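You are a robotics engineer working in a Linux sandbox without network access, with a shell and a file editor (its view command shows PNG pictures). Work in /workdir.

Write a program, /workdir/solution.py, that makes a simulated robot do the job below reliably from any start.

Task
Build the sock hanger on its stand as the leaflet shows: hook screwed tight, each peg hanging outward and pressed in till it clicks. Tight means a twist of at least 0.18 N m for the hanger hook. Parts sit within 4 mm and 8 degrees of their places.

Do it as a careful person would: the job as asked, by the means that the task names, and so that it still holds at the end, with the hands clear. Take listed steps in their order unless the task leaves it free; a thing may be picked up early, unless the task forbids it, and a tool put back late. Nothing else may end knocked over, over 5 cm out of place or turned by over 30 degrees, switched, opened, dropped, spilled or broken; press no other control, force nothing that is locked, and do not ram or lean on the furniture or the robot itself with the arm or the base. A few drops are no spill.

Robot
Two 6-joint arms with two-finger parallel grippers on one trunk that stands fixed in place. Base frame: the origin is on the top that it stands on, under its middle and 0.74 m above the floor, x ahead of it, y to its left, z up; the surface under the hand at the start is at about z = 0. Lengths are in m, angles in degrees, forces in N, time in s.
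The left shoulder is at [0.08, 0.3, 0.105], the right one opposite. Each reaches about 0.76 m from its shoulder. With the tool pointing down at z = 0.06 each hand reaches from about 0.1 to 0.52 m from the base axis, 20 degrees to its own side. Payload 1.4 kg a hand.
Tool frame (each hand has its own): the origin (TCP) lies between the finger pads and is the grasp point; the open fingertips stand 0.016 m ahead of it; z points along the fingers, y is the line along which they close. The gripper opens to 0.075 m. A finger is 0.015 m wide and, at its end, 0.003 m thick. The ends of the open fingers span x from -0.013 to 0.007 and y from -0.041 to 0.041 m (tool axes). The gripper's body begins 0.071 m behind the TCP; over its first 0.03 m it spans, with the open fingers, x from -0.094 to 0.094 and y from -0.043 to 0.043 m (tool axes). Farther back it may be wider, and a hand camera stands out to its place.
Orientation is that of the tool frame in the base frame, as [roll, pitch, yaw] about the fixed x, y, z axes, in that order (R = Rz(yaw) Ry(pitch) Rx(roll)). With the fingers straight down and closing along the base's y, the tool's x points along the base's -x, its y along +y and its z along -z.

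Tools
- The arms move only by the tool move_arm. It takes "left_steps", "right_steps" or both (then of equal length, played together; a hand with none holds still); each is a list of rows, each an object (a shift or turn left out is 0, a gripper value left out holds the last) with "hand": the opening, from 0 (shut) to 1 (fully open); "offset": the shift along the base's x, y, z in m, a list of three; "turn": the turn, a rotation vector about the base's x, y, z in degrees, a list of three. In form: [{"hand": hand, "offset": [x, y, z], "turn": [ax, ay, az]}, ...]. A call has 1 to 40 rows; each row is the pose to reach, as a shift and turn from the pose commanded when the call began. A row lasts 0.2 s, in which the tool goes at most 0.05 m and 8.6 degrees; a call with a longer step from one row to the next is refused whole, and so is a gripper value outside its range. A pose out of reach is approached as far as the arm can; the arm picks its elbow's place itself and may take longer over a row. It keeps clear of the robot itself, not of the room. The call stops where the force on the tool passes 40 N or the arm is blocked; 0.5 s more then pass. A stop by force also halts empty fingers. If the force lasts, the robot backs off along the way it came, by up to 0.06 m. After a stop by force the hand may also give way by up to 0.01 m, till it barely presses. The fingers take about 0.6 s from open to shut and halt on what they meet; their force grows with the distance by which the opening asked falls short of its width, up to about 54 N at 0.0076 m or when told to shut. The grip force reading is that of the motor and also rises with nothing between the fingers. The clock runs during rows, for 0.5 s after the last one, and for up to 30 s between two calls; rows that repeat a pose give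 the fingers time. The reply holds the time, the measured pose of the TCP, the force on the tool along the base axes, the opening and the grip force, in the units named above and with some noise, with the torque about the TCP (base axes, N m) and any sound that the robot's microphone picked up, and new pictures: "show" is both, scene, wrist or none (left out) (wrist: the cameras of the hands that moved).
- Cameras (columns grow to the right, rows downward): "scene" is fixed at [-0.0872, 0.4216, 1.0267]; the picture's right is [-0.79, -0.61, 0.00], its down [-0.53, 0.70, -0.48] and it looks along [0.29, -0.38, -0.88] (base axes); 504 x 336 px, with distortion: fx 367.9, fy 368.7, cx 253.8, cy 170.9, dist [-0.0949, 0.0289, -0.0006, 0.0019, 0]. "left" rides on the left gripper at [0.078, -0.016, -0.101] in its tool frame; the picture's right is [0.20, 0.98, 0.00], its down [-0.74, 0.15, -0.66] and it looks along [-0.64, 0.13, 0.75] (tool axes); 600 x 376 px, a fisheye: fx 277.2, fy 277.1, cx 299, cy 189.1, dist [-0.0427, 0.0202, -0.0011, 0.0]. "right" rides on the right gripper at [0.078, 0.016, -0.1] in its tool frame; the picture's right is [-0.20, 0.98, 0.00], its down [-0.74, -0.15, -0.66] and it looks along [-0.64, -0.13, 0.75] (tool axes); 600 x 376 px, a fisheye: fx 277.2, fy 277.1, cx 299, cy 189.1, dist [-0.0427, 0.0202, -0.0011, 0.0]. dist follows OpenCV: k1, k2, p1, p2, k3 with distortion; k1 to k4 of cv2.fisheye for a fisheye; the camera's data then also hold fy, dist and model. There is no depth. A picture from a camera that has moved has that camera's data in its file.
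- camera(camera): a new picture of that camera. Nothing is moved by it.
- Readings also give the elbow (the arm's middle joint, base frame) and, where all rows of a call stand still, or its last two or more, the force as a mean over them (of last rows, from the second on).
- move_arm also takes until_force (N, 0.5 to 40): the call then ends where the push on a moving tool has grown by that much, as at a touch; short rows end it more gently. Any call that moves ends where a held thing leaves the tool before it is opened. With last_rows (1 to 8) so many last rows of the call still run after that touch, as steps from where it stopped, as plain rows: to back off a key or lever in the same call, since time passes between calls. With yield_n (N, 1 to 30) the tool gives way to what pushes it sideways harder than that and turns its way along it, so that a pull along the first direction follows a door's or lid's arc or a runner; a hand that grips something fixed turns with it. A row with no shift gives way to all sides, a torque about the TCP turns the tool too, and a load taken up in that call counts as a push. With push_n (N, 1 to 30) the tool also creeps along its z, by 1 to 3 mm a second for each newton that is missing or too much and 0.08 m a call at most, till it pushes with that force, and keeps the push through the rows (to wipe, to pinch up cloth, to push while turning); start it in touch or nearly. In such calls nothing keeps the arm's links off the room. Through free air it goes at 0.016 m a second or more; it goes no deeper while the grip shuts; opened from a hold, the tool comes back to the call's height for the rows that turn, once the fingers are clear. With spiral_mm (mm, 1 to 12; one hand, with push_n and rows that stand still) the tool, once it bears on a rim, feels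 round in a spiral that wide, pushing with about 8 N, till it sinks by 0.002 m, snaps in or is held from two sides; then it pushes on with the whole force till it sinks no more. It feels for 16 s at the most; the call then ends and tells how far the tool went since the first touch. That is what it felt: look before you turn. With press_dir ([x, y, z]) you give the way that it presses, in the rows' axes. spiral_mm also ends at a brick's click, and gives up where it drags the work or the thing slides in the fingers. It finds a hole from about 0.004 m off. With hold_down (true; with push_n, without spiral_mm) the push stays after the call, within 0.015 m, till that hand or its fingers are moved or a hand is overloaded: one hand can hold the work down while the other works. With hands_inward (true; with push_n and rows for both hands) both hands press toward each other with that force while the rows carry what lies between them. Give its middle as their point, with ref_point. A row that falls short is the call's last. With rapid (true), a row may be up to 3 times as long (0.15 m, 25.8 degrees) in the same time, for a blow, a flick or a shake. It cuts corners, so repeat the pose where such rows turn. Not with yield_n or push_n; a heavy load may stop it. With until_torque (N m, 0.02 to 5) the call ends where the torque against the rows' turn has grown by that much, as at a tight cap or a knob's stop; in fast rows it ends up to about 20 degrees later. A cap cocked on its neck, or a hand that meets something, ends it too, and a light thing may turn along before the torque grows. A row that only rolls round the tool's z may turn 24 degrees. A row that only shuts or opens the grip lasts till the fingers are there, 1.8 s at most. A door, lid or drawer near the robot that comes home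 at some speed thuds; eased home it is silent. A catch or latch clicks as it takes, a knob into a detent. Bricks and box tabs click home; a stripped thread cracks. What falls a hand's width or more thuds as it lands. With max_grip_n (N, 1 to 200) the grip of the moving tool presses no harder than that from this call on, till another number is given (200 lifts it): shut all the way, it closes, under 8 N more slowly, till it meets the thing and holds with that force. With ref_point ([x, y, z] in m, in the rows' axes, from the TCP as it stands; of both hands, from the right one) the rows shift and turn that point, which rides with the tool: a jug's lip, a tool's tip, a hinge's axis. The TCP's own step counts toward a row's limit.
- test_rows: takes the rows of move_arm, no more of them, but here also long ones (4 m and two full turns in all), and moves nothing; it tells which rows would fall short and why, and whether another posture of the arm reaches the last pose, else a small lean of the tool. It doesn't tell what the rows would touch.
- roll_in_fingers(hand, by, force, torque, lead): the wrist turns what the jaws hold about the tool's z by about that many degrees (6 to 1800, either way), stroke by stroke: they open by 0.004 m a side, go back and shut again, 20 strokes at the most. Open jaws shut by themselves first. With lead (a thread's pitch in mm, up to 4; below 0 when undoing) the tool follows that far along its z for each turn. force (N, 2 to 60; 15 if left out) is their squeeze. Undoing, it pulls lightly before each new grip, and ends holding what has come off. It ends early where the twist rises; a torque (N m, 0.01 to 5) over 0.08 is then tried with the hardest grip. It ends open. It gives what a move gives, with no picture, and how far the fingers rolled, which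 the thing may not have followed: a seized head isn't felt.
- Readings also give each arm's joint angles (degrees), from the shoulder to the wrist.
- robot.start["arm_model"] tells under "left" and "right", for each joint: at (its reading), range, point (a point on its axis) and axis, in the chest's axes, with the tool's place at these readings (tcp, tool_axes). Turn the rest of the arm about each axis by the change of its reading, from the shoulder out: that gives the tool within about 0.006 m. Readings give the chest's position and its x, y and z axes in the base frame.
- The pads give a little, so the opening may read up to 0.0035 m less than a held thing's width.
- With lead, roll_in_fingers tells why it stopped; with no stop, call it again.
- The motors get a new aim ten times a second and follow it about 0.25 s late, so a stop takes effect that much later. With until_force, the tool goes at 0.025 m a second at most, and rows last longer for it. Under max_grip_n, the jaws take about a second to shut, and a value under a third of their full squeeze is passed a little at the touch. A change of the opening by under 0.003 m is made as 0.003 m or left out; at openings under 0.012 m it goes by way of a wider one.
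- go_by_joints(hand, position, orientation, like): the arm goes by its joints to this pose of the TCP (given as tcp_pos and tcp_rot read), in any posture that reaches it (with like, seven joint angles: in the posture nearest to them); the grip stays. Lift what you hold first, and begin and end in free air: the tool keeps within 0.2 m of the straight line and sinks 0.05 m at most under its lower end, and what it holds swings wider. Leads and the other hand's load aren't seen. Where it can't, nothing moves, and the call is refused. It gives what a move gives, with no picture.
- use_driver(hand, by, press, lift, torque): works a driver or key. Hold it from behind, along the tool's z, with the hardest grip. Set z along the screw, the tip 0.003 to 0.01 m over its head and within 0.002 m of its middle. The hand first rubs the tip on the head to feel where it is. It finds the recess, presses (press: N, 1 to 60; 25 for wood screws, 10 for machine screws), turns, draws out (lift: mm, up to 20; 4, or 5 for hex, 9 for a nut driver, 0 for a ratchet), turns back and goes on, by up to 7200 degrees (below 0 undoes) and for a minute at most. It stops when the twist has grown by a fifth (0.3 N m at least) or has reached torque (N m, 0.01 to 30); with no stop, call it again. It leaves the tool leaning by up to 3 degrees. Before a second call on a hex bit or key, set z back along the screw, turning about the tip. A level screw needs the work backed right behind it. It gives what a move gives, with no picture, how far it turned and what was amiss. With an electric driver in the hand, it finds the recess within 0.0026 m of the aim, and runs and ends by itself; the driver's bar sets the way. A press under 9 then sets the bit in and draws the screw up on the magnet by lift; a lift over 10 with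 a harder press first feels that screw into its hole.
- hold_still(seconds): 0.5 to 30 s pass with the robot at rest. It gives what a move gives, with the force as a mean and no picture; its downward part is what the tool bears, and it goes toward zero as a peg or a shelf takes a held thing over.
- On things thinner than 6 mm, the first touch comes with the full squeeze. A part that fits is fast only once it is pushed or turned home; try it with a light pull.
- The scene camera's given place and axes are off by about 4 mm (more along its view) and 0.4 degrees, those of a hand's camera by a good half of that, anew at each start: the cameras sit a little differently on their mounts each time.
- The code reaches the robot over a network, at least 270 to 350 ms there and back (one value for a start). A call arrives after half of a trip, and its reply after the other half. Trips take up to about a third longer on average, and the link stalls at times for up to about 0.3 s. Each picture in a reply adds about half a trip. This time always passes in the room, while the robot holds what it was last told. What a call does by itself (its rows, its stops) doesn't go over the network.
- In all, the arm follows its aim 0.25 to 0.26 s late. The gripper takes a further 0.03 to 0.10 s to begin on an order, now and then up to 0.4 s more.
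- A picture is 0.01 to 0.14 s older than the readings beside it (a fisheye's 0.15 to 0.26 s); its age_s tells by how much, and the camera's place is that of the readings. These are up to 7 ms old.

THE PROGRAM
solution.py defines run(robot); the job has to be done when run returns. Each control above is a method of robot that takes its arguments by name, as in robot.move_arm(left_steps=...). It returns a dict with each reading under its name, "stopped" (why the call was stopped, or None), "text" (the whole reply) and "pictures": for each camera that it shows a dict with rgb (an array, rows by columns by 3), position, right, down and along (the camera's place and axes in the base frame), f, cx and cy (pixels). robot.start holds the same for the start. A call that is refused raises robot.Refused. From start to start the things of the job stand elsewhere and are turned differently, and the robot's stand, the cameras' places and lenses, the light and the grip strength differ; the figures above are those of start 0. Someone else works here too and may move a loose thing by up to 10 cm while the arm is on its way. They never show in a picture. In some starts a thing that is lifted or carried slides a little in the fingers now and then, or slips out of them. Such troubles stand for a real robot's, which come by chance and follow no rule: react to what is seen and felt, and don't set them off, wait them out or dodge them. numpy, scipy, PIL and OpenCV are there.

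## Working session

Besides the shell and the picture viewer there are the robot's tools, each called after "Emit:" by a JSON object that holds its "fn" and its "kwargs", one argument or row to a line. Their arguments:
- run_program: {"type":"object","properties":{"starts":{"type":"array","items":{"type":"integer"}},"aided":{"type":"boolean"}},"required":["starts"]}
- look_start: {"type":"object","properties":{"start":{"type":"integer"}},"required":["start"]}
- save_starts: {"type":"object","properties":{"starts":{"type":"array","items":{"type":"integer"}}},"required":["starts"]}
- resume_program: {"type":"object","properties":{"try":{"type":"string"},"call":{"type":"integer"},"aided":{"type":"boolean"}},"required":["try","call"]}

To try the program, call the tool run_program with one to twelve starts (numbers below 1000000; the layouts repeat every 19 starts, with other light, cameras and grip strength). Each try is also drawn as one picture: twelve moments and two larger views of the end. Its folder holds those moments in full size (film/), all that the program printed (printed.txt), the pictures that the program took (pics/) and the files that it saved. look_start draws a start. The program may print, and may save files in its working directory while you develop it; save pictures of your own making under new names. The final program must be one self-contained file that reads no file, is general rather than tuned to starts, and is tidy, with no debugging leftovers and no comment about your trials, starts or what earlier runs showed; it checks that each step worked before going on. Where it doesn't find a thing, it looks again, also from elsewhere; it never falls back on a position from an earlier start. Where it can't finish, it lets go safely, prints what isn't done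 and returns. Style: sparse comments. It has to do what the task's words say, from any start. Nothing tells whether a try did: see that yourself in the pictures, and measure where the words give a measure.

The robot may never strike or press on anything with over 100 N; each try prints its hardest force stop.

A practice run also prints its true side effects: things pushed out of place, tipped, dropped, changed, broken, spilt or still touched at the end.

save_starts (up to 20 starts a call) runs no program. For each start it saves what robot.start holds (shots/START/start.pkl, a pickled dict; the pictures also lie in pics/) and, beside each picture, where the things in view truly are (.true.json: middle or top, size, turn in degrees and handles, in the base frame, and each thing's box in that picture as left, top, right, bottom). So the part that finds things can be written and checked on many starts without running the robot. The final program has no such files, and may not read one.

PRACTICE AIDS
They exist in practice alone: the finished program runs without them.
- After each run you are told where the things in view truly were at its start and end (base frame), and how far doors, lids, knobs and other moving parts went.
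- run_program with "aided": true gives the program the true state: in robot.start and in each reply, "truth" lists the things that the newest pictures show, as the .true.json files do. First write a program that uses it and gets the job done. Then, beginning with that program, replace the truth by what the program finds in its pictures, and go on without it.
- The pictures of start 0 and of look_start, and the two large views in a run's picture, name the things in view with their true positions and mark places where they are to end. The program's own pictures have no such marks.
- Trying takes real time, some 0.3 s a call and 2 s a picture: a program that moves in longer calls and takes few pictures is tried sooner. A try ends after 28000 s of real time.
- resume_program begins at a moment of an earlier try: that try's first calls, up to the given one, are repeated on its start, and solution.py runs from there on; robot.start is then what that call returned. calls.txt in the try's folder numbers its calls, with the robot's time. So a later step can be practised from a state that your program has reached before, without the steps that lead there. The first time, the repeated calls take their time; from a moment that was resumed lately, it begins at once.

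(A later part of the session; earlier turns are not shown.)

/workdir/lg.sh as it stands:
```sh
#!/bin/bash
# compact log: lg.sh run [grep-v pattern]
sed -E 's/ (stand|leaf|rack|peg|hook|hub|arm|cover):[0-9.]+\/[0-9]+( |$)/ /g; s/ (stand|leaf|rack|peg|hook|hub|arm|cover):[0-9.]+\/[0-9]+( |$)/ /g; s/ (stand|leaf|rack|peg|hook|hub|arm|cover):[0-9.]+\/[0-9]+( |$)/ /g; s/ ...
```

Emit:
{"fn": "run_program", "kwargs": {
  "starts": [7621,5726]
}}

```text
start 7621: the program ran to its end; ended at 1430 s after 540 calls; force stops 0; side effects: none; picture: runs/029_start7621/film.png
truly, at the start (base frame, m): hanger hub middle [0.196, -0.18, 0.031], turned -103.0 degrees; hub cover middle [0.429, -0.217, 0.009], turned -60.0 degrees; hanger arm middle [0.249, 0.478, 0.008], turned -82.0 degrees; hanger arm middle [0.312, 0.477, 0.008], turned -97.0 degrees; hanger arm middle [0.373, 0.465, 0.008], turned -73.0 degrees; hanger arm middle [0.457, 0.392, 0.008], turned -67.0 degrees; hanger arm middle [0.204, 0.555, 0.008], turned -93.0 degrees; hanger arm middle [0.286, 0.604, 0.008], turned -63.0 degrees; hanger arm middle [0.378, 0.593, 0.008], turned -85.0 degrees; hanger arm middle [0.539, 0.566, 0.008], turned -119.0 degrees; hanger hook middle [0.454, 0.009, 0.054], turned -119.0 degrees; sock peg middle [0.275, 0.16, 0.042], turned -119.0 degrees; sock peg middle [0.319, 0.136, 0.042], turned -119.0 degrees; sock peg middle [0.363, 0.112, 0.042], turned -119.0 degrees; sock peg middle [0.406, 0.088, 0.042], turned -119.0 degrees; sock peg middle [0.24, 0.097, 0.042], turned -119.0 degrees
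truly, at the end (base frame, m): hanger hub middle [0.4, 0.287, 0.115], turned 8.0 degrees; hub cover middle [0.4, 0.287, 0.125], turned 5.0 degrees; hanger arm middle [0.325, 0.275, 0.111], turned -170.0 degrees; hanger arm middle [0.411, 0.213, 0.111], turned -80.0 degrees; hanger arm middle [0.46, 0.243, 0.111], turned -35.0 degrees; hanger arm middle [0.474, 0.298, 0.111], turned 10.0 degrees; hanger arm middle [0.355, 0.226, 0.111], turned -125.0 degrees; hanger arm middle [0.444, 0.348, 0.111], turned 55.0 degrees; hanger arm middle [0.388, 0.361, 0.111], turned 100.0 degrees; hanger arm middle [0.339, 0.331, 0.111], turned 145.0 degrees; hanger hook middle [0.4, 0.286, 0.18], turned -102.0 degrees; sock peg middle [0.322, 0.18, 0.101], turned -125.0 degrees; sock peg middle [0.27, 0.265, 0.101], turned -170.0 degrees; sock peg middle [0.42, 0.157, 0.101], turned -81.0 degrees; sock peg middle [0.529, 0.308, 0.101], turned 10.0 degrees; sock peg middle [0.293, 0.364, 0.101], turned 145.0 degrees
.50/493 leaf:0.67/102 hook:0.02/6 peg:0.02/145 peg:0.06/236 peg:0.00/185 peg:0.09/4 peg:0.01/78 hub:0.00/9 cover:0.03/29 arm:0.00/78 arm:0.06/77 arm:0.20/119 arm:0.08/137 1.5s
[537]    ADD peg [280.6 327.1  52.3] yaw 42.0 tilt 0.2 sure 0.30 
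[538]     move_arm stopped: None ['stops so far: 2']
[539]     move_arm stopped: None ['stops so far: 2']
[539] look left eye [ 0.4 -0.6 -0.   0.2  0.1 -0.1] stand:0.49/547 leaf:0.62/125 rack:0.85/363 hook:0.15/31 peg:0.01/357 peg:0.22/123 peg:0.06/326 peg:0.15/347 peg:0.01/310 peg:0.10/325 hub:0.01/112 cover:0.05/196 arm:0.04/171 arm:0.04/156 arm:0.07/154 arm:0.01/134 arm:0.16/143 arm:0.00/156 arm:0.02/151 arm:0.00/32 0.3s
[539]    ADD peg [495.8 102.7  30.3] yaw 147.7 tilt 87.3 sure 0.55 
[539]    ADD peg [322.6 405.5   6.4] yaw 47.6 tilt 68.1 sure 0.26 
[539]    ADD peg [428.8 471.9   6. ] yaw 29.9 tilt 68.0 sure 0.42 
[539]    ADD peg [635.6 471.3  51.8] yaw -157.4 tilt 0.1 sure 0.43 
[539]    ADD peg [491.2 526.6   6.3] yaw -46.0 tilt 68.0 sure 0.26 
Setback: no way to get the next peg to its place.
Setback: no way to get the next peg to its place.
Setback: no way to get the next peg to its place.
Setback: no way to get the next peg to its place.
Setback: no way to get the next peg to its place.
Setback: no way to get the next peg to its place.
[540]     move_arm stopped: None ['stops so far: 2']
[540] CHECKPOINT end real 2585s sim 1429.5
[540] stand [376.3 275.8   0. ] yaw 0.2 tilt 0.0
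[540]    hook 0 [377.  274.9 120.3] yaw -109.7 tilt 0.3
[540]    peg 2 [293.9 188.6 105.9] yaw -133.5 tilt 0.7
[540]    peg 1 [256.5 271.2 105.4] yaw -177.2 tilt 0.1
[540]    peg 3 [380.5 154.4 105.9] yaw -88.7 tilt 0.3
[540]    peg 5 [497.1 278.6 105.4] yaw 2.7 tilt 1.0
[540]    peg 0 [289.1 357.2 105.6] yaw 137.5 tilt 0.6
[540]    peg 6 [459.3 362.7 105.3] yaw 47.8 tilt 0.1
[540]    peg 7 [372.1 395.  105.6] yaw 93.4 tilt 0.5
[540]    hub 0 [376.9 274.7  70. ] yaw 134.9 tilt 0.4
[540]    cover 0 [376.9 275.1 102. ] yaw 46.5 tilt 0.3
[540]    arm 4 [397.4 255.1  90.2] yaw -42.1 tilt 1.7
[540]    arm 3 [376.4 246.4  90.1] yaw -87.5 tilt 1.5
[540]    arm 7 [378.  305.1  89.9] yaw 92.2 tilt 1.9
[540]    arm 0 [356.  296.5  90.1] yaw 137.0 tilt 1.3
[540]    arm 1 [346.9 274.7  90. ] yaw -177.7 tilt 0.9
[540]    arm 2 [355.9 254.   90. ] yaw -132.9 tilt 2.0
[540]    arm 6 [399.  295.3  89.8] yaw 47.8 tilt 1.2
[540]    arm 5 [406.2 274.6  89.9] yaw 2.5 tilt 0.1
Not done: placing 1 peg(s), pressing 1 peg(s) in, straightening the hanger.

start 5726: the program ran to its end; ended at 1604 s after 597 calls; force stops 0; side effects: none; picture: runs/029_start5726/film.png
truly, at the start (base frame, m): hanger hub middle [0.249, -0.476, 0.031], turned -64.0 degrees; hub cover middle [0.391, -0.45, 0.009], turned -112.0 degrees; hanger arm middle [0.258, 0.227, 0.008], turned -81.0 degrees; hanger arm middle [0.32, 0.25, 0.008], turned -99.0 degrees; hanger arm middle [0.39, 0.192, 0.008], turned -75.0 degrees; hanger arm middle [0.445, 0.224, 0.008], turned -89.0 degrees; hanger arm middle [0.165, 0.336, 0.008], turned -88.0 degrees; hanger arm middle [0.231, 0.383, 0.008], turned -76.0 degrees; hanger arm middle [0.397, 0.358, 0.008], turned -98.0 degrees; hanger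 arm middle [0.505, 0.369, 0.008], turned -78.0 degrees; hanger hook middle [0.435, -0.272, 0.054], turned -80.0 degrees; sock peg middle [0.201, -0.266, 0.042], turned -80.0 degrees; sock peg middle [0.25, -0.258, 0.042], turned -80.0 degrees; sock peg middle [0.3, -0.249, 0.042], turned -80.0 degrees; sock peg middle [0.349, -0.241, 0.042], turned -80.0 degrees; sock peg middle [0.213, -0.337, 0.042], turned -80.0 degrees
truly, at the end (base frame, m): hanger hub middle [0.38, 0.02, 0.101], turned -2.0 degrees; hub cover middle [0.38, 0.02, 0.111], turned -65.0 degrees; hanger arm middle [0.434, 0.073, 0.097], turned 45.0 degrees; hanger arm middle [0.455, 0.018, 0.097], turned -1.0 degrees; hanger arm middle [0.379, -0.055, 0.097], turned -90.0 degrees; hanger arm middle [0.432, -0.034, 0.097], turned -45.0 degrees; hanger arm middle [0.326, -0.032, 0.097], turned -135.0 degrees; hanger arm middle [0.381, 0.096, 0.097], turned 90.0 degrees; hanger arm middle [0.328, 0.074, 0.097], turned 135.0 degrees; hanger arm middle [0.305, 0.021, 0.097], turned -180.0 degrees; hanger hook middle [0.38, 0.02, 0.166], turned -67.0 degrees; sock peg middle [0.288, 0.114, 0.087], turned 135.0 degrees; sock peg middle [0.474, 0.113, 0.087], turned 46.0 degrees; sock peg middle [0.472, -0.074, 0.087], turned -46.0 degrees; sock peg middle [0.286, -0.072, 0.087], turned -137.0 degrees; sock peg middle [0.248, 0.021, 0.087], turned 180.0 degrees
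 -0.2] F [-0.3 -1.  18.7]
[585] look left eye [ 0.1 -0.3  0.   0.1 -0.   0.1] stand:0.69/459 leaf:0.73/95 rack:0.71/430 peg:0.74/327 peg:0.63/315 peg:0.69/332 peg:0.71/353 peg:0.68/352 peg:0.00/3 peg:0.65/233 cover:0.72/92 arm:0.63/119 arm:0.83/141 hub:0.61/60 arm:0.83/146 arm:0.80/151 arm:0.82/164 arm:0.77/139 0.4s
[585] PRESSED 1 True
[588] CHECKPOINT straightening the hanger real 2752s sim 1577.1
[588] SKEW -1.00 Mz 0.02
[589] look right eye [ 0.4  0.5 -0.2 -0.3  0.  -0. ] stand:0.89/118 leaf:0.75/139 peg:0.59/241 peg:0.66/294 peg:0.79/297 peg:0.68/201 peg:0.82/132 cover:0.74/134 arm:0.86/157 hub:1.00/2 arm:0.87/142 arm:0.83/144 arm:0.86/150 arm:0.70/135 hook:0.66/185 0.4s
[591] STROKE [0, 8, 55]/90/50 z 1.1
[592] look right eye [-0.  -0.1 -0.   0.   0.  -0. ] stand:0.87/111 leaf:0.73/145 hook:0.68/167 peg:0.62/247 peg:0.67/293 peg:0.82/275 peg:0.67/200 peg:0.85/147 cover:0.71/125 arm:0.84/152 hub:1.00/1 arm:0.84/140 arm:0.81/145 arm:0.88/150 arm:0.77/135 0.4s
[592] SKEW -0.67 Mz 0.0
[592] SKEW -0.67 Mz 0.0
[593] look right eye [-0.1 -0.1 -0.1  0.   0.  -0. ] stand:0.87/113 leaf:0.70/145 hook:0.69/167 peg:0.60/247 peg:0.65/294 peg:0.83/275 peg:0.67/200 peg:0.84/147 cover:0.76/124 arm:0.84/152 hub:0.97/1 arm:0.85/140 arm:0.83/145 arm:0.87/150 arm:0.78/135 0.4s
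[593] SKEW -0.44 Mz 0.02
[593] SKEW -0.44 Mz 0.02
[593] SKEW -0.44 Mz 0.02
[597] CHECKPOINT end real 2791s sim 1603.4
[597] stand [376.6  21.8   0. ] yaw 0.1 tilt 0.0
[597]    hook 0 [376.7  21.7 120.8] yaw -68.5 tilt 1.7
[597]    peg 1 [291.9 107.4 106.9] yaw 134.8 tilt 0.9
[597]    peg 7 [461.1 106.4 105.9] yaw 46.2 tilt 1.2
[597]    peg 5 [460.5 -63.8 105.5] yaw -46.5 tilt 0.6
[597]    peg 3 [291.5 -63.1 105.7] yaw -136.2 tilt 0.5
[597]    peg 2 [256.5  22.1 105.7] yaw -179.7 tilt 0.3
[597]    peg 0 [376.3 141.8 106.2] yaw 91.8 tilt 0.1
[597]    peg 6 [496.5  20.1 105.6] yaw 1.6 tilt 0.2
[597]    peg 4 [375.  -97.9 105.7] yaw -91.6 tilt 0.3
[597]    cover 0 [376.4  21.8 102.2] yaw 60.6 tilt 0.1
[597]    arm 1 [356.6  43.8  89.8] yaw 135.3 tilt 1.5
[597]    arm 0 [378.4  51.8  89.8] yaw 90.6 tilt 1.9
[597]    hub 0 [376.4  21.6  69.8] yaw 88.8 tilt 0.0
[597]    arm 2 [346.9  22.5  89.9] yaw -179.3 tilt 0.0
[597]    arm 4 [376.4  -7.2  89.8] yaw -90.3 tilt 1.8
[597]    arm 3 [355.3   1.3  90. ] yaw -134.6 tilt 0.6
[597]    arm 7 [398.6  41.6  89.8] yaw 45.6 tilt 1.2
[597]    arm 5 [397.    0.9  90. ] yaw -45.3 tilt 1.8
[597]    arm 6 [405.5  21.5  90. ] yaw -1.0 tilt 0.7
The sock hanger is built.
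```

```bash
cd /workdir; ./lg.sh 029_start7621 | grep -E "Setback|PLAN|ROOM|CHECKPOINT|PRESS|TIGHTEN|SET DOWN|LOSE|SLID|SKEW|stopped" | cut -c1-220 | head -90; echo; ./lg.sh 029_start5726 | grep -E "Setback|ROOM|CHECKPOINT|PRESS|TIGHTEN|SET DOWN|LOSE|SLID|stopped" | cut -c1-220 | head -60
```

```text
[0] CHECKPOINT finding the parts real 0s sim 0.0
[18] ROOM before [552.4 238.8 0. ] yaw -2.2 tilt 0.0
[18] ROOM after [552.4 238.8 0. ] yaw -2.2 tilt 0.0
[18] CHECKPOINT placing hub(s) real 89s sim 65.2
[18] PLAN hub [ 194.3 -174.4 30.8] left [0, 0, 34]/255/25 slot 0 
[48] CHECKPOINT placing arm(s) real 209s sim 141.8
[48] PLAN arm [453.4 399. 7.1] left [38, 0, 2]/0/40 slot 5 
[63] PLAN arm [369.1 472.1 7.1] left [38, 0, 2]/0/20 slot 4 
[77] PLAN arm [199.5 560. 7.2] left [38, 0, 2]/180/20 slot 2 
[92] PLAN arm [244.2 483.8 7.5] left [38, 0, 2]/180/20 slot 1 
[109] PLAN arm [307.7 483.5 7. ] left [38, 0, 2]/180/0 slot 3 
[122] PLAN arm [533. 571.1 7.2] left [38, 0, 2]/180/30 slot 0 
[139] PLAN arm [373.8 599.2 7.2] left [38, 0, 2]/180/20 slot 7 
[157] PLAN arm [281.1 610.2 7.2] left [38, 0, 2]/0/10 slot 6 
[172] CHECKPOINT placing cover(s) real 638s sim 445.1
[172] PLAN cover [ 427.1 -209.2 8.9] left [0, 0, 6]/315/45 slot 0 
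[189] CHECKPOINT placing hook(s) real 706s sim 486.8
[189] PLAN hook [451.6 15.3 53.2] left [0, 8, 55]/90/40 slot 0 
[203] CHECKPOINT tightening the hook real 769s sim 521.8
[260] move_arm stopped: stopped in row 7 (left hand): the torque grew by the amount asked; the commanded pose is now the measured one ['stopped in row 7 (left hand): the 
[265] TIGHTEN True
[269] CHECKPOINT placing peg(s) real 1099s sim 738.9
[269] PLAN peg [315.3 141.1 42.2] left [3, 0, 2]/180/25 slot 1 
[284] PLAN peg [271.1 165.2 42.3] left [0, 0, 0]/90/25 slot 2 
[299] PLAN peg [358.6 117.1 42.2] left [0, 0, 0]/90/25 slot 3 
[314] PLAN peg [280.5 78. 42.3] left [0, 0, 0]/90/25 slot 4 
[330] PLAN peg [324.2 54. 42.3] left [3, 0, 2]/180/15 slot 0 
[345] PLAN peg [402.4 93. 42.3] left [0, 0, 0]/90/5 slot 5 
[360] PLAN peg [367.8 29.8 42.3] left [3, 0, 2]/180/5 slot 7 
[378] PLAN peg [280.9 367.7 89.3] left [0, 0, 0]/270/25 slot 6 
[392] PLAN peg [236.1 101.9 42.4] left [3, 0, 2]/180/5 slot 0 
[405] CHECKPOINT pressing peg(s) in real 1691s sim 1097.8
[405] PRESS left {0: '[0, 0, 0]/240/10', 1: '[0, 0, 0]/120/40', 5: '[0, 0, 0]/300/30', 6: '[0, 0, 0]/270/20', 7: '[0, 0, 0]/270/10'} hold [ -9.8 -39.3 117.9] 76 70
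[421] move_arm stopped: None ['heard: snap']
[423] PRESSED 5 True
[432] move_arm stopped: None ['heard: snap']
[434] PRESSED 6 True
[444] move_arm stopped: None ['heard: snap']
[446] PRESSED 7 True
[455] move_arm stopped: None ['heard: snap']
[457] PRESSED 0 True
[465] move_arm stopped: None ['heard: snap']
[467] PRESSED 1 True
[470] PRESS right {2: '[0, 0, 0]/210/40', 3: '[0, 0, 0]/120/40', 4: '[0, 0, 0]/90/60'} hold [-28.1 27.5 121.3] -45 50
[486] move_arm stopped: None ['heard: snap']
[488] PRESSED 2 True
[498] move_arm stopped: None ['heard: snap']
[500] PRESSED 3 True
[507] move_arm stopped: stopped in row 8 (right hand): the arm was blocked (hand on something outside); the commanded pose is now the measured one ['stops so far: 1', 'st
[508] move_arm stopped: None ['stops so far: 1']
[509] move_arm stopped: None ['stops so far: 1']
[509] PRESSED 4 False
[510] move_arm stopped: None ['stops so far: 1']
[511] move_arm stopped: None ['stops so far: 1']
[512] move_arm stopped: None ['stops so far: 1']
Setback: a peg did not click.
[512] PRESS right {4: '[0, 0, 0]/120/60'} hold [-33.5 19. 121.3] -30 50
[513] move_arm stopped: None ['stops so far: 1']
[514] move_arm stopped: None ['stops so far: 1']
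[515] move_arm stopped: None ['stops so far: 1']
[516] move_arm stopped: None ['stops so far: 1']
[517] move_arm stopped: None ['stops so far: 1']
[518] move_arm stopped: None ['stops so far: 1']
[519] move_arm stopped: None ['stops so far: 1']
[520] move_arm stopped: None ['stops so far: 1']
[521] move_arm stopped: None ['stops so far: 1']
[522] move_arm stopped: stopped in row 7 (right hand): the arm was blocked (hand on something outside); the commanded pose is now the measured one ['stops so far: 2', 'st
[523] move_arm stopped: None ['stops so far: 2']
[524] move_arm stopped: None ['stops so far: 2']
[524] PRESSED 4 False
[525] move_arm stopped: None ['stops so far: 2']
[526] move_arm stopped: None ['stops so far: 2']
[527] move_arm stopped: None ['stops so far: 2']
Setback: a peg did not click.
[527] PRESS left {4: '[0, 0, 0]/330/50'} hold [-37. 1.1 117.7] 30 70
[528] move_arm stopped: None ['stops so far: 2']
[529] move_arm stopped: None ['stops so far: 2']
[530] move_arm stopped: None ['stops so far: 2']
[531] move_arm stopped: None ['stops so far: 2']
[532] move_arm stopped: None ['stops so far: 2']
[533] move_arm stopped: None ['stops so far: 2']
[534] move_arm stopped: None ['stops so far: 2']
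[535] move_arm stopped: None ['stops so far: 2']
Setback: the peg is not where it was.
[535] LOSE peg [463.7 191.9 107.2] yaw -42.9 tilt 0.7
[535] CHECKPOINT placing peg(s) real 2543s sim 1395.1
[538] move_arm stopped: None ['stops so far: 2']
[539] move_arm stopped: None ['stops so far: 2']
Setback: no way to get the next peg to its place.
Setback: no way to get the next peg to its place.

[0] CHECKPOINT finding the parts real 0s sim 0.0
[19] ROOM before [497. 46.2 -0. ] yaw -2.5 tilt 0.0
[29] ROOM after [513.6 44.2 0.1] yaw -2.8 tilt 0.0
[29] CHECKPOINT placing hub(s) real 142s sim 107.8
[45] CHECKPOINT placing arm(s) real 205s sim 150.4
Setback: the arm lies otherwise than it seemed.
[165] SET DOWN arm [282.9 274.7 0. ] yaw -120.0 tilt 0.0
[188] CHECKPOINT placing cover(s) real 724s sim 520.6
[205] CHECKPOINT placing hook(s) real 793s sim 564.8
[220] CHECKPOINT tightening the hook real 842s sim 600.8
[279] move_arm stopped: stopped in row 8 (right hand): the torque grew by the amount asked; the commanded pose is now the measured one ['stopped in row 8 (right hand): th
[285] TIGHTEN True
[289] CHECKPOINT placing peg(s) real 1191s sim 815.3
[485] CHECKPOINT pressing peg(s) in real 2100s sim 1359.0
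[485] PRESS right {2: '[0, 0, 0]/210/30', 3: '[0, 0, 0]/180/20', 4: '[0, 0, 0]/120/10', 5: '[0, 0, 0]/90/20', 6: '[0, 0, 0]/90/50'} hold [ 1.2 40.1 119.5] -92 60
[500] move_arm stopped: None ['heard: snap']
[502] PRESSED 2 True
[512] move_arm stopped: None ['heard: snap']
[514] PRESSED 3 True
[523] move_arm stopped: None ['heard: snap']
[525] PRESSED 4 True
[533] move_arm stopped: None ['heard: snap']
[535] PRESSED 5 True
[543] move_arm stopped: None ['heard: snap']
[545] PRESSED 6 True
[548] PRESS left {0: '[0, 0, 0]/240/20', 1: '[0, 0, 0]/180/20', 7: '[0, 0, 0]/300/20'} hold [ 8.8 -37.5 121. ] 103 50
[562] move_arm stopped: None ['heard: snap']
[564] PRESSED 7 True
[573] move_arm stopped: None ['heard: snap']
[575] PRESSED 0 True
[583] move_arm stopped: None ['heard: snap']
[585] PRESSED 1 True
[588] CHECKPOINT straightening the hanger real 2752s sim 1577.1
[597] CHECKPOINT end real 2791s sim 1603.4
```

View /workdir/runs/029_start7621/film.png

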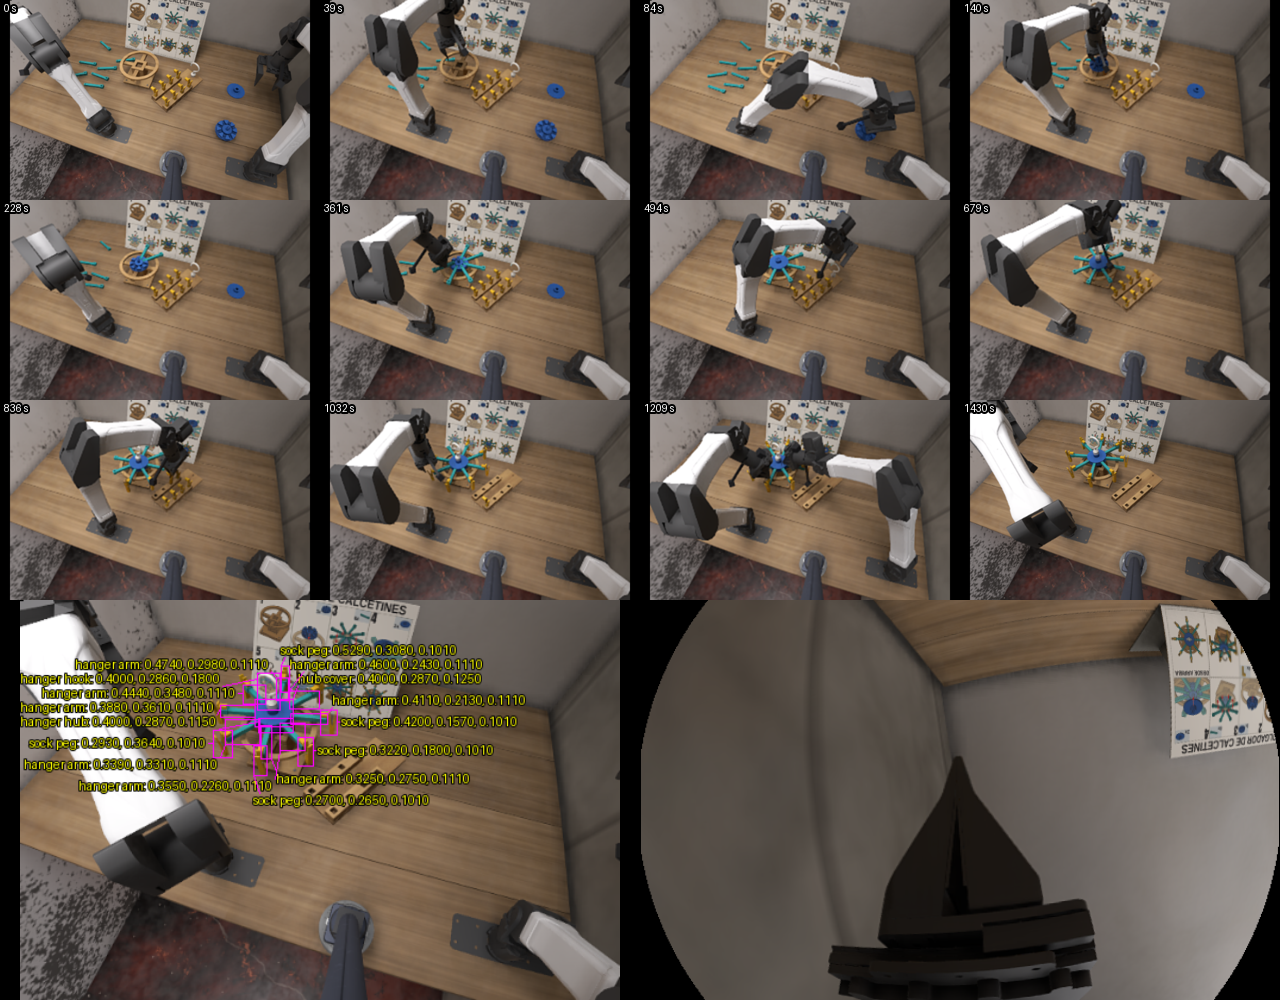

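```bash
cd /workdir && awk '/^\[470\]/{f=1} f' runs/029_start7621/printed.txt | grep -v "stops so far: [0-9]'\]$" | awk '/^\[537\]/{exit} {print}' | cut -c1-330 | sed -n 1,140p
```

```text
[470] PRESS right {2: '[0, 0, 0]/210/40', 3: '[0, 0, 0]/120/40', 4: '[0, 0, 0]/90/60'} hold [-28.1  27.5 121.3] -45 50
[472] look left eye [ 0.  -0.2  0.1 -0.2  0.1 -0. ] stand:0.65/213 leaf:0.70/148 rack:0.70/98 hook:0.81/40 peg:0.67/274 peg:0.74/133 peg:0.56/260 peg:0.49/248 peg:0.77/61 peg:0.67/277 peg:0.72/351 hub:0.59/101 cover:0.79/210 arm:0.77/143 arm:0.82/164 arm:0.65/101 arm:0.81/140 arm:0.78/165 arm:0.78/154 arm:0.70/128 0.5s
[474]    bear left miss [ 0.9 -0.2  0.8] rot [-0.  -0.1  0.1] F [0.2 1.  0. ]
[475]    bear left miss [-1.   0.4  0.1] rot [-0.   0.4 -0.1] F [-0.5  0.2  4. ]
[476]    bear left miss [-1.7  0.5 -1.2] rot [-0.   0.7 -0.4] F [1.2 0.2 7.8]
[477] look right eye [-0.1  0.2 -0.3 -0.   0.2  0. ] stand:0.68/379 leaf:0.66/137 rack:1.00/20 hook:0.63/55 peg:0.68/354 peg:0.66/339 peg:0.49/260 peg:0.49/271 peg:0.58/330 peg:0.00/1 hub:0.40/87 cover:0.72/167 arm:0.68/161 arm:0.78/143 arm:0.00/1 arm:0.64/145 arm:0.76/149 arm:0.71/124 arm:0.66/70 arm:0.74/148 peg:0.71/318 0.9s
[477]    HOME? peg 2 [-1.  -0.3  2.3 -0.1  0.8 -1.1] True
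[481]    bear right miss [0.4 0.1 1.6] rot [ 0.2 -0.2 -0.1] F [3.1 4.1 2.7]
[482]    bear right miss [-0.2 -0.3  0.1] rot [ 0.3  0.  -0.2] F [2.6 1.7 4.1]
[483]    bear right miss [-0.4 -1.1 -1.3] rot [ 0.4  0.2 -0.3] F [-1.5 -4.4  5.2]
[484]    bear right miss [-1.2 -2.4 -3.2] rot [ 0.5  0.4 -0.2] F [-2.1 -5.1  8.7]
[485]    bear right miss [-0.1 -3.3 -4.8] rot [ 0.4  0.8 -0. ] F [-2.8 -6.  14.3]
[486]     move_arm stopped: None ['heard: snap']
[486]    bear right miss [-1.6 -4.3 -8.9] rot [0.3 1.7 0. ] F [ 0.5  0.1 21. ]
[488] look right eye [ 0.4  0.6 -0.3 -0.1  0.3  0.2] stand:0.69/385 leaf:0.58/135 rack:0.99/23 hook:0.81/66 peg:0.69/319 peg:0.69/323 peg:0.64/339 peg:0.44/262 peg:0.54/272 peg:0.59/329 hub:0.45/85 cover:0.75/176 arm:0.75/162 arm:0.80/143 arm:0.00/2 arm:0.52/135 arm:0.74/141 arm:0.69/124 arm:0.49/65 arm:0.76/147 1.0s
[488] PRESSED 2 True
[489] look right eye [ 0.4  1.1  0.1 -0.2  0.1 -0.2] stand:0.74/364 leaf:0.61/135 rack:0.88/105 hook:0.73/167 peg:0.78/81 peg:0.49/265 peg:0.52/170 peg:0.58/228 peg:0.49/123 peg:0.39/65 hub:0.49/86 cover:0.81/206 arm:0.78/145 arm:0.76/146 arm:0.32/17 arm:0.77/162 arm:0.88/98 arm:0.78/109 arm:0.47/57 arm:0.74/150 peg:0.52/352 1.0
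[489]    HOME? peg 3 [-0.1 -0.1  1.8  0.1  0.1 -0.8] True
[493]    bear right miss [-0.3  0.   1.1] rot [-0.1 -0.   0. ] F [1.7 3.2 2.2]
[494]    bear right miss [-1.3 -0.7  0. ] rot [-0.2  0.3 -0.1] F [1.8 2.4 4. ]
[495]    bear right miss [-1.3 -1.5 -1.7] rot [-0.2  0.5 -0.1] F [0.9 2.1 8.3]
[496]    bear right miss [-1.7 -1.7 -3. ] rot [-0.2  0.8 -0.3] F [ 0.5  1.2 12.4]
[497]    bear right miss [-2.9 -2.7 -4.9] rot [ 0.2  1.6 -0.5] F [-2.5 -2.9 14.7]
[498]     move_arm stopped: None ['heard: snap']
[498]    bear right miss [-3.3 -3.8 -9. ] rot [ 0.5  2.2 -0.8] F [ 0.5  2.6 20.2]
[500] look right eye [-0.7 -0.8 -0.3  0.1 -0.   0.1] stand:0.73/362 leaf:0.61/138 rack:0.88/101 hook:0.76/165 peg:0.79/74 peg:0.55/352 peg:0.51/266 peg:0.60/95 peg:0.55/213 peg:0.55/128 peg:0.41/73 hub:0.55/85 cover:0.80/211 arm:0.76/154 arm:0.80/141 arm:0.36/32 arm:0.76/154 arm:0.88/92 arm:0.75/108 arm:0.51/73 arm:0.74/150 0.4s
[500] PRESSED 3 True
[501] look right eye [ 0.6 -0.6  0.4  0.  -0.2 -0.1] stand:0.54/20 leaf:0.75/141 hook:0.90/117 peg:0.65/126 peg:0.67/189 peg:0.60/181 peg:0.00/77 hub:0.66/71 cover:0.88/168 arm:0.38/17 arm:0.84/80 arm:0.11/4 arm:0.60/11 arm:0.49/77 arm:0.44/42 peg:0.47/313 0.5s
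[501]    HOME? peg 4 [ 0.5  1.9  2.9 -0.5 -0.  -3.3] True
[504]    bear right miss [0.8 0.1 0.9] rot [ 0.  -0.2  0.1] F [-0.3 -0.9 -1. ]
[505]    bear right miss [-1.5 -2.  -1.1] rot [ 0.   0.4 -0.1] F [-2.3 -2.8  3.7]
[506]    bear right miss [-1.7 -0.8 -3.6] rot [0.1 0.7 0.1] F [-0.4 -0.8  9.1]
[507]     move_arm stopped: stopped in row 8 (right hand): the arm was blocked (hand on something outside); the commanded pose is now the measured one ['stops so far: 1', 'stopped in row 8 (right hand): the arm was blocked (hand on something outside); the commanded pose is now the measured one']
[507]    bear right miss [3.7 5.5 4.4] rot [-0.1 -2.   0.3] F [-0.5 -0.9 -0.3]
[509] look right eye [-0.1 -0.4  0.3  0.   0.  -0.1] stand:0.46/29 leaf:0.81/127 hook:0.89/114 peg:0.78/123 peg:0.50/294 peg:0.69/23 peg:0.00/71 hub:0.62/67 cover:0.84/163 arm:0.47/20 arm:0.80/81 arm:0.00/3 arm:0.66/17 arm:0.41/35 0.3s
[509] PRESSED 4 False
Setback: a peg did not click.
[512] PRESS right {4: '[0, 0, 0]/120/60'} hold [-33.5  19.  121.3] -30 50
[513] look left eye [ 0.1 -0.1  0.1  0.   0.1 -0. ] stand:0.77/132 leaf:0.76/137 rack:0.85/108 hook:0.64/107 peg:0.70/218 peg:0.65/266 peg:0.48/238 peg:0.29/147 peg:0.68/278 peg:0.74/249 hub:0.57/67 cover:0.83/213 arm:0.68/73 arm:0.83/152 arm:0.78/156 arm:0.88/37 arm:0.95/36 arm:0.74/165 arm:0.81/155 arm:0.69/126 0.3s
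[515]    bear left miss [17.2 -0.7 24.5] rot [-2.  -5.2  3.2] F [-1.1  0.7  2.4]
[516] look right eye [-0.3 -0.4  0.2 -0.1  0.1  0.1] stand:0.71/153 leaf:0.67/153 hook:0.88/95 peg:0.54/52 peg:0.73/156 peg:0.62/185 peg:0.59/193 peg:0.55/210 peg:0.32/87 hub:0.60/87 cover:0.78/170 arm:0.76/158 arm:0.73/99 arm:0.41/19 arm:0.29/86 arm:0.39/76 arm:0.45/11 arm:0.59/111 arm:0.53/73 peg:0.49/339 0.6s
[516]    HOME? peg 4 [ 0.8 -1.4  2.5  0.5  0.1 -0.4] True
[519]    bear right miss [0.3 0.8 1.3] rot [-0.1 -0.1 -0.3] F [1.9 1.9 0.7]
[520]    bear right miss [-1.9 -0.4 -0.7] rot [-0.   0.5  0.4] F [2.4 1.6 4.3]
[521]    bear right miss [-0.2  0.2 -3.4] rot [0.1 0.4 0.3] F [-7.5 -5.8  6. ]
[522]     move_arm stopped: stopped in row 7 (right hand): the arm was blocked (hand on something outside); the commanded pose is now the measured one ['stops so far: 2', 'stopped in row 7 (right hand): the arm was blocked (hand on something outside); the commanded pose is now the measured one']
[522]    bear right miss [3.4 4.7 4.2] rot [ 0.1 -1.7 -0.8] F [-0.3 -0.5  0.9]
[524] look right eye [ 0.2 -0.9  0.2  0.2  0.1  0.1] stand:0.71/213 leaf:0.63/157 hook:0.92/90 peg:0.66/79 peg:0.77/169 peg:0.59/129 peg:1.00/20 peg:0.50/339 peg:0.57/198 peg:0.00/79 hub:0.59/85 cover:0.84/172 arm:0.73/165 arm:0.66/67 arm:0.08/12 arm:0.00/3 arm:0.47/60 arm:0.59/22 arm:0.63/103 arm:0.60/59 0.4s
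[524] PRESSED 4 False
Setback: a peg did not click.
[527] PRESS left {4: '[0, 0, 0]/330/50'} hold [-37.    1.1 117.7] 30 70
[529] look right eye [ 0.7  0.   0.2 -0.5 -0.2  0.6] stand:0.56/132 leaf:0.25/150 hook:0.24/55 peg:0.09/58 peg:0.08/130 peg:0.08/51 peg:0.00/48 peg:0.03/32 peg:0.00/156 peg:0.00/73 hub:0.01/96 cover:0.11/174 arm:0.21/47 arm:0.00/14 arm:0.00/2 arm:0.00/16 arm:0.00/112 arm:0.17/157 0.5s
[531]    bear right miss [-0.8  0.   1.9] rot [-0.1 -0.   0.2] F [-0.1  0.9  1.2]
[532]    bear right miss [ -3.8  -7.8 -23.9] rot [ 0.7  3.4 -2.7] F [3.  7.2 0.5]
[533] look left eye [-1.4  0.  -0.2  0.   0.2 -0. ] leaf:0.70/114 rack:0.75/116 peg:0.36/254 peg:0.09/141 arm:0.23/77 arm:0.16/110 peg:0.14/243 0.2s
Setback: the peg is not where it was.
[535] LOSE peg [463.7 191.9 107.2] yaw -42.9 tilt 0.7
[535] CHECKPOINT placing  peg(s) real 2543s sim 1395.1
[536] look right eye [ 0.5  0.6  0.7 -0.1  0.6 -0.1] stand:0.50/493 leaf:0.67/102 hook:0.02/6 peg:0.02/145 peg:0.06/236 peg:0.00/185 peg:0.09/4 peg:0.01/78 hub:0.00/9 cover:0.03/29 arm:0.00/78 arm:0.06/77 arm:0.20/119 arm:0.08/137 1.5s
```

```bash
cd /workdir && ls runs/029_start7621/ov/ | grep jpg | tail -22; cat mont.py; sed -n 500,540p runs/029_start7621/calls.txt | cut -c1-200
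```

```text
0424_left.jpg
0434_left.jpg
0435_left.jpg
0446_left.jpg
0447_left.jpg
0457_left.jpg
0458_left.jpg
0467_left.jpg
0472_left.jpg
0477_right.jpg
0488_right.jpg
0489_right.jpg
0500_right.jpg
0501_right.jpg
0509_right.jpg
0513_left.jpg
0516_right.jpg
0524_right.jpg
0529_right.jpg
0533_left.jpg
0536_right.jpg
0539_left.jpg
import sys,cv2,numpy as np,os
# usage: mont.py out cols scale rot files...
out,cols,sc,rot=sys.argv[1],int(sys.argv[2]),float(sys.argv[3]),int(sys.argv[4])
ims=[]
for f in sys.argv[5:]:
    crop=None
    if '@' in f: f,c=f.split('@'); crop=list(map(int,c.split(',')))
    im=cv2.imread(f)
    if crop: im=im[crop[1]:crop[3],crop[0]:crop[2]]
    if rot and 'scene' not in f: im=im[::-1,::-1]
    im=cv2.resize(im,None,fx=sc,fy=sc,interpolation=cv2.INTER_CUBIC if sc>=1 else cv2.INTER_AREA)
    cv2.putText(im,os.path.basename(f)[:-4],(4,14),0,0.5,(0,255,255),1); ims.append(im)
H=max(i.shape[0] for i in ims);W=max(i.shape[1] for i in ims)
ims=[cv2.copyMakeBorder(i,0,H-i.shape[0],0,W-i.shape[1],0) for i in ims]
while len(ims)%cols: ims.append(ims[0]*0)
cv2.imwrite(out,np.vstack([np.hstack(ims[r:r+cols]) for r in range(0,len(ims),cols)]))
500 1300.7 s move_arm
501 1304.0 s move_arm
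502 1305.9 s move_arm
503 1307.0 s move_arm
504 1308.0 s move_arm
505 1310.5 s move_arm
506 1313.0 s move_arm
507 1316.0 s move_arm
508 1317.1 s move_arm
509 1318.8 s move_arm
510 1320.6 s move_arm
511 1322.5 s move_arm
512 1328.8 s move_arm
513 1332.5 s move_arm
514 1334.2 s move_arm
515 1335.5 s move_arm
516 1341.2 s move_arm
517 1343.3 s move_arm
518 1344.4 s move_arm
519 1345.5 s move_arm
520 1347.8 s move_arm
521 1350.3 s move_arm
522 1353.1 s move_arm
523 1354.2 s move_arm
524 1355.8 s move_arm
525 1357.7 s move_arm
526 1359.6 s move_arm
527 1364.9 s move_arm
528 1371.4 s move_arm
529 1380.4 s move_arm
530 1382.1 s move_arm
531 1383.4 s move_arm
532 1385.5 s move_arm
533 1392.1 s move_arm
534 1393.6 s move_arm
535 1395.1 s move_arm
536 1395.4 s camera
537 1400.4 s camera
538 1410.8 s move_arm
539 1417.0 s move_arm
540 1429.5 s move_arm
```

```bash
cd /workdir && R=runs/029_start7621/ov; python3 mont.py m.png 3 0.5 0 $R/0501_right.jpg $R/0509_right.jpg $R/0513_left.jpg $R/0516_right.jpg $R/0524_right.jpg $R/0529_right.jpg $R/0533_left.jpg $R/0536_right.jpg $R/0539_left.jpg; ls runs/029_start7621/film runs/029_start7621/*.pkl; cat src/j_plan.py src/f_chain.py
```

```text
runs/029_start7621/ck_0000.pkl
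runs/029_start7621/ck_0018.pkl
runs/029_start7621/ck_0048.pkl
runs/029_start7621/ck_0172.pkl
runs/029_start7621/ck_0189.pkl
runs/029_start7621/ck_0203.pkl
runs/029_start7621/ck_0269.pkl
runs/029_start7621/ck_0405.pkl
runs/029_start7621/ck_0535.pkl
runs/029_start7621/ck_0540.pkl

runs/029_start7621/film:
00_0s.png
01_39s.png
02_84s.png
03_140s.png
04_228s.png
05_361s.png
06_494s.png
07_679s.png
08_836s.png
09_1032s.png
10_1209s.png
11_1430s.png


# ---------------------------------------------------------------- planning

def parking(world, hand, azimuth=65):
    """The tool's pose with the arm folded up, high and pointing to its own side as far as the wall allows."""
    for way in np.arange(azimuth, -40, -5) * DEG * np.sign(hand.chain.base[1]):
        T = pose(hand.chain.base * [1, 1, 0] + rot(UP * way) @ (0.2, 0, 0.3), aim(way, 47 * DEG))
        if Obstacles([], world.sides).gap(hand.shapes(T, STROKE), 0.05) > 0.045:
            break
    return T


def obstacles(world, hand=None, but=(), parked=False):
    """All that stands about; for a hand also the other arm, as it is or as it will be parked."""
    placed = [(t.shape, t.T) for t in world.standing(but)] + [(MAST, np.eye(4))]
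    placed += [(POST, pose((*h.chain.base[:2], 0))) for h in world.hands]
    if world.leaflet and world.leaflet not in but:
        placed.append((LEAFLET, world.leaflet.T @ shift(-0.007, 0, 0)))
    if hand is None:
        return Obstacles(placed, world.sides + [0.01, -0.01])
    other = world.other(hand)
    T = parking(world, other) if parked else None
    return Obstacles(placed + other.links(T), world.sides + [0.01, -0.01], other.balls(T))


def strain(hand, T, opening, around, rise, caution=1.0):
    """The cost of working at T and of rising straight from it; None if the arm can't or the hand would touch."""
    room = hand.room(T)
    if room < 4 * DEG * caution:
        return None
    room = min(room, hand.room(raised(T, rise)))
    shapes = hand.shapes(T, opening)
    if room < 2 * DEG * caution or lowest(shapes[2:]) < 0.005 + 0.003 * caution or lowest(shapes[:2]) < -0.004 + 0.002 * caution:
        return None
    gap = 0.012
    for dz in (0, rise / 2, rise):
        shapes = hand.shapes(raised(T, dz), opening)
        gap = min(around.gap(shapes[2:], gap + 0.003, 0.005) - 0.003, around.gap(shapes[:2], gap - 0.005, -0.002) + 0.005)
        if gap < 0.004 + 0.0016 * caution:
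            return None
    if apart(hand.balls(T), around.balls) < 0.01 + 0.01 * caution:
        return None
    return 1.5 * max(0, 1 - room / (12 * DEG)) + 2 * (1 - gap / 0.012)


def lifted(hand, q, dz):
    """Joint angles that hold the tool higher, leaning it outward as far as that takes."""
    T, _, axes = hand.chain.frames(q)
    for lean in range(0, 61, 10):
        up = hand.chain.solve(pose(T[:3, 3] + dz * UP, rot(-axes[1] * lean * DEG) @ T[:3, :3]))
        if hand.chain.room(up) > 2 * DEG:
            return up
    return None


def route(hand, goal, around, opening, margin, wary):
    """Joint angles to pass through from where the hand is to the goal, keeping clear of everything; or None."""
    def where(q):
        return hand.corrected(hand.chain.tool(q), q)[0]

    def clearance(T, need):
        shapes = hand.shapes(T, opening) + ([(hand.thing.shape, T @ hand.thing.T)] if hand.thing else [])
        return min(lowest(shapes), around.gap(shapes, need + 0.001, need - 0.001))

    def size(d):
        return norm(d * [0.4, 0.4, 0.35, 0.2, 0.2, 0.12], axis=-1)

    def passable(q):
        own = hand.chain.balls(q)
        if apart(own, around.balls) < berth or apart(own[:7], own[16:]) < fold or around.off_walls(own[8:17, 1]) < 0.04:
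            return False
        T = where(q)
        need = min([margin] + [gap - 0.002 + 500 * margin ** 2 * norm(T[:3, 3] - E[:3, 3]) for E, gap in ends])
        return clearance(T, need) >= need

    def free(a, b):
        n = int(size(b - a) / 0.015) + 2
        return all(passable(a + (b - a) * k / n) for k in sorted(range(1, n), key=lambda k: -(k & -k)))

    nodes = [np.clip(hand.q, hand.chain.lo, hand.chain.hi), goal]
    ends, own = [], [hand.chain.balls(q) for q in nodes]
    berth = min([margin + wary + 0.01] + [apart(b, around.balls) - 0.003 for b in own])
    fold = min([margin + wary] + [apart(b[:7], b[16:]) - 0.002 for b in own])
    for T in map(where, nodes):
        shapes = hand.shapes(T, opening) + ([(hand.thing.shape, T @ hand.thing.T)] if hand.thing else [])
        ends.append((T, min(lowest(shapes), around.gap(shapes, margin, -1))))
    checked = {}
    for batch in range(5):
        if batch == 0:
            more = [lifted(hand, nodes[0] + s * (goal - nodes[0]), dz) for s in (0, 0.5, 1) for dz in (0.03, 0.07, 0.12, 0.18)]
        else:
            more = [lifted(hand, nodes[0] + RANDOM.choice([0, 1, RANDOM.random()]) * (goal - nodes[0])
                           + RANDOM.standard_normal(6) * RANDOM.uniform(3, 15) * DEG, RANDOM.uniform(0, 0.16)) for _ in range(20)]
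        nodes += [q for q in more if q is not None and passable(q)]
        Q = np.array(nodes)
        cost = size(Q[:, None] - Q[None]) + 0.01
        for (i, j), ok in checked.items():
            cost[i, j] = cost[j, i] = cost[i, j] * ok
        for _ in range(60):
            length, before = dijkstra(cost, indices=0, return_predecessors=True)
            if np.isinf(length[1]):
                break
            path = [1]
            while path[-1]:
                path.append(before[path[-1]])
            for i, j in (sorted(pair) for pair in zip(path, path[1:])):
                if (i, j) not in checked:
                    checked[i, j] = free(nodes[i], nodes[j])
                if not checked[i, j]:
                    cost[i, j] = cost[j, i] = 0
                    break
            else:
                return [nodes[i] for i in path[::-1]]
    return None


# ---------------------------------------------------------------- an arm's joints

# The robot refuses poses in which these balls meet: link, place on it, radius (mm).
BALLS = np.array([
    (0, 0, 0, 29, 45), (0, -3, 0, 65, 46), (1, -3, 0, 9, 57), (1, 25, 0, 6, 56), (1, 71, 0, 13, 51), (1, 111, 0, 6, 43),
    (1, 170, 0, 0, 44), (1, 215, 0, 0, 44), (1, 260, 0, 0, 56), (2, 26, 0, 56, 81), (2, 115, 0, 43, 44), (2, 168, 0, 26, 42),
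    (2, 198, 0, 0, 43), (2, 257, 0, -10, 56), (3, 76, 0, 59, 41), (3, 69, 0, 8, 37), (4, -40, 0, -145, 32),
    (4, -75, 58, -57, 11), (4, -75, -58, -57, 11), (4, 0, 55, -56, 9), (4, 0, -55, -56, 9), (4, 89, 19, -108, 10),
    (4, 40, 3, -117, 8), (4, 2, 38, 8, 6), (4, 2, -38, 8, 6), (4, 0, 0, 8, 8)], float)


def apart(A, B):
    return float((cdist(A[:, :3], B[:, :3]) - A[:, 3:] - B[:, 3]).min())


def angle_about(axis, a, b):
    return math.atan2(axis @ np.cross(a, b), a @ b - (a @ axis) * (b @ axis))


class Chain:
    """A turning base, three pitch joints and two crossing wrist joints."""

    def __init__(self, model, chest):
        self.use = use = [i for i, (lo, hi) in enumerate(model["range"]) if hi > lo]
        self.at = np.array(model["at"])[use] * DEG
        self.lo, self.hi = np.array(model["range"])[use].T * DEG
        self.point = np.array(model["point"])[use] + chest
        self.axis = np.array(model["axis"])[use]
        self.axis /= norm(self.axis, axis=1)[:, None]
        self.home = pose(np.array(model["tcp"]) + chest, square_up(np.array(model["tool_axes"]).T))
        self.wrist = self.point[5] + self.axis[5] * (self.axis[5] @ (self.point[4] - self.point[5]))
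        self.base = self.point[0]
        bend = angle_about(self.axis[1], *np.diff(self.point[1:4], axis=0))
        self.lo[2] = max(self.lo[2], self.at[2] - bend + 16 * DEG)

    def frames(self, q):
        """The tool's pose, and each joint's place and axis."""
        M, points, axes = np.eye(4), [], []
        for p, a, turn in zip(self.point, self.axis, q - self.at):
            points.append(apply(M, p))
            axes.append(M[:3, :3] @ a)
            R = rot(a * turn)
            M = M @ pose(p - R @ p, R)
        return M @ self.home, np.array(points), np.array(axes)

    def tool(self, q):
        return self.frames(q)[0]

    def wrist_at(self, T):
        return apply(T @ inv(self.home), self.wrist)

    def solve(self, T):
        """Joint angles for a pose, within their ranges or not; None if it is too far away."""
        p, a, n = self.point, self.axis, self.axis[1]
        M = T @ inv(self.home)
        first = angle_about(a[0], self.wrist - p[0], apply(M, self.wrist) - p[0])
        back = rot(-a[0] * first)
        R, wrist = back @ M[:3, :3], p[0] + back @ (apply(M, self.wrist) - p[0])
        roll = R @ a[5]
        pitch = angle_about(n, a[5], roll)
        P = rot(n * pitch)
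        fifth = angle_about(a[4], a[5], P.T @ roll)
        sixth = angle_about(a[5], a[4], (P @ rot(a[4] * fifth)).T @ R @ a[4])
        upper, fore, span = p[2] - p[1], p[3] - p[2], wrist + P @ (p[3] - self.wrist) - p[1]
        bend = (span @ span - upper @ upper - fore @ fore) / (2 * norm(upper) * norm(fore))
        if not -0.99 < bend < 1.15:
            return None
        now = angle_about(n, upper, fore)
        third = math.copysign(math.acos(min(bend, 0.99)), now) - now
        second = angle_about(n, upper + rot(n * third) @ fore, span)
        q = self.at + [first, second, third, pitch - second - third, fifth, sixth]
        middle = (self.lo + self.hi) / 2
        return middle + wrap(q - middle)

    def links(self, q):
        """Frames of the base, the upper arm, the forearm, the wrist and the tool."""
        T, points, axes = self.frames(q)
        joints, frames = [*points[1:4], self.wrist_at(T)], []
        for start, x in [(self.base * (1, 1, 0), np.cross(axes[1], UP))] + [(a, b - a) for a, b in zip(joints, joints[1:])]:
            frames.append(pose(start, np.array([x / norm(x), axes[1], np.cross(x / norm(x), axes[1])]).T))
        return np.array(frames + [T])

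    def balls(self, q):
        F, local = self.links(q)[BALLS[:, 0].astype(int)], BALLS[:, 1:4] * (MM, -MM * np.sign(self.base[1]), MM)
        return np.c_[np.einsum("nij,nj->ni", F[:, :3, :3], local) + F[:, :3, 3], BALLS[:, 4] * MM]

    def room(self, q):
        """How far the joints are from the ends of their ranges, or from folding the gripper against the arm."""
        if q is None:
            return -math.pi
        room = float(min((q - self.lo).min(), (self.hi - q).min()))
        if room > -12 * DEG and q[2] > 115 * DEG:
            balls = self.balls(q)
            room = min(room, (apart(balls[:7], balls[16:]) - 0.001) * DEG / 0.0015)
        return room
```

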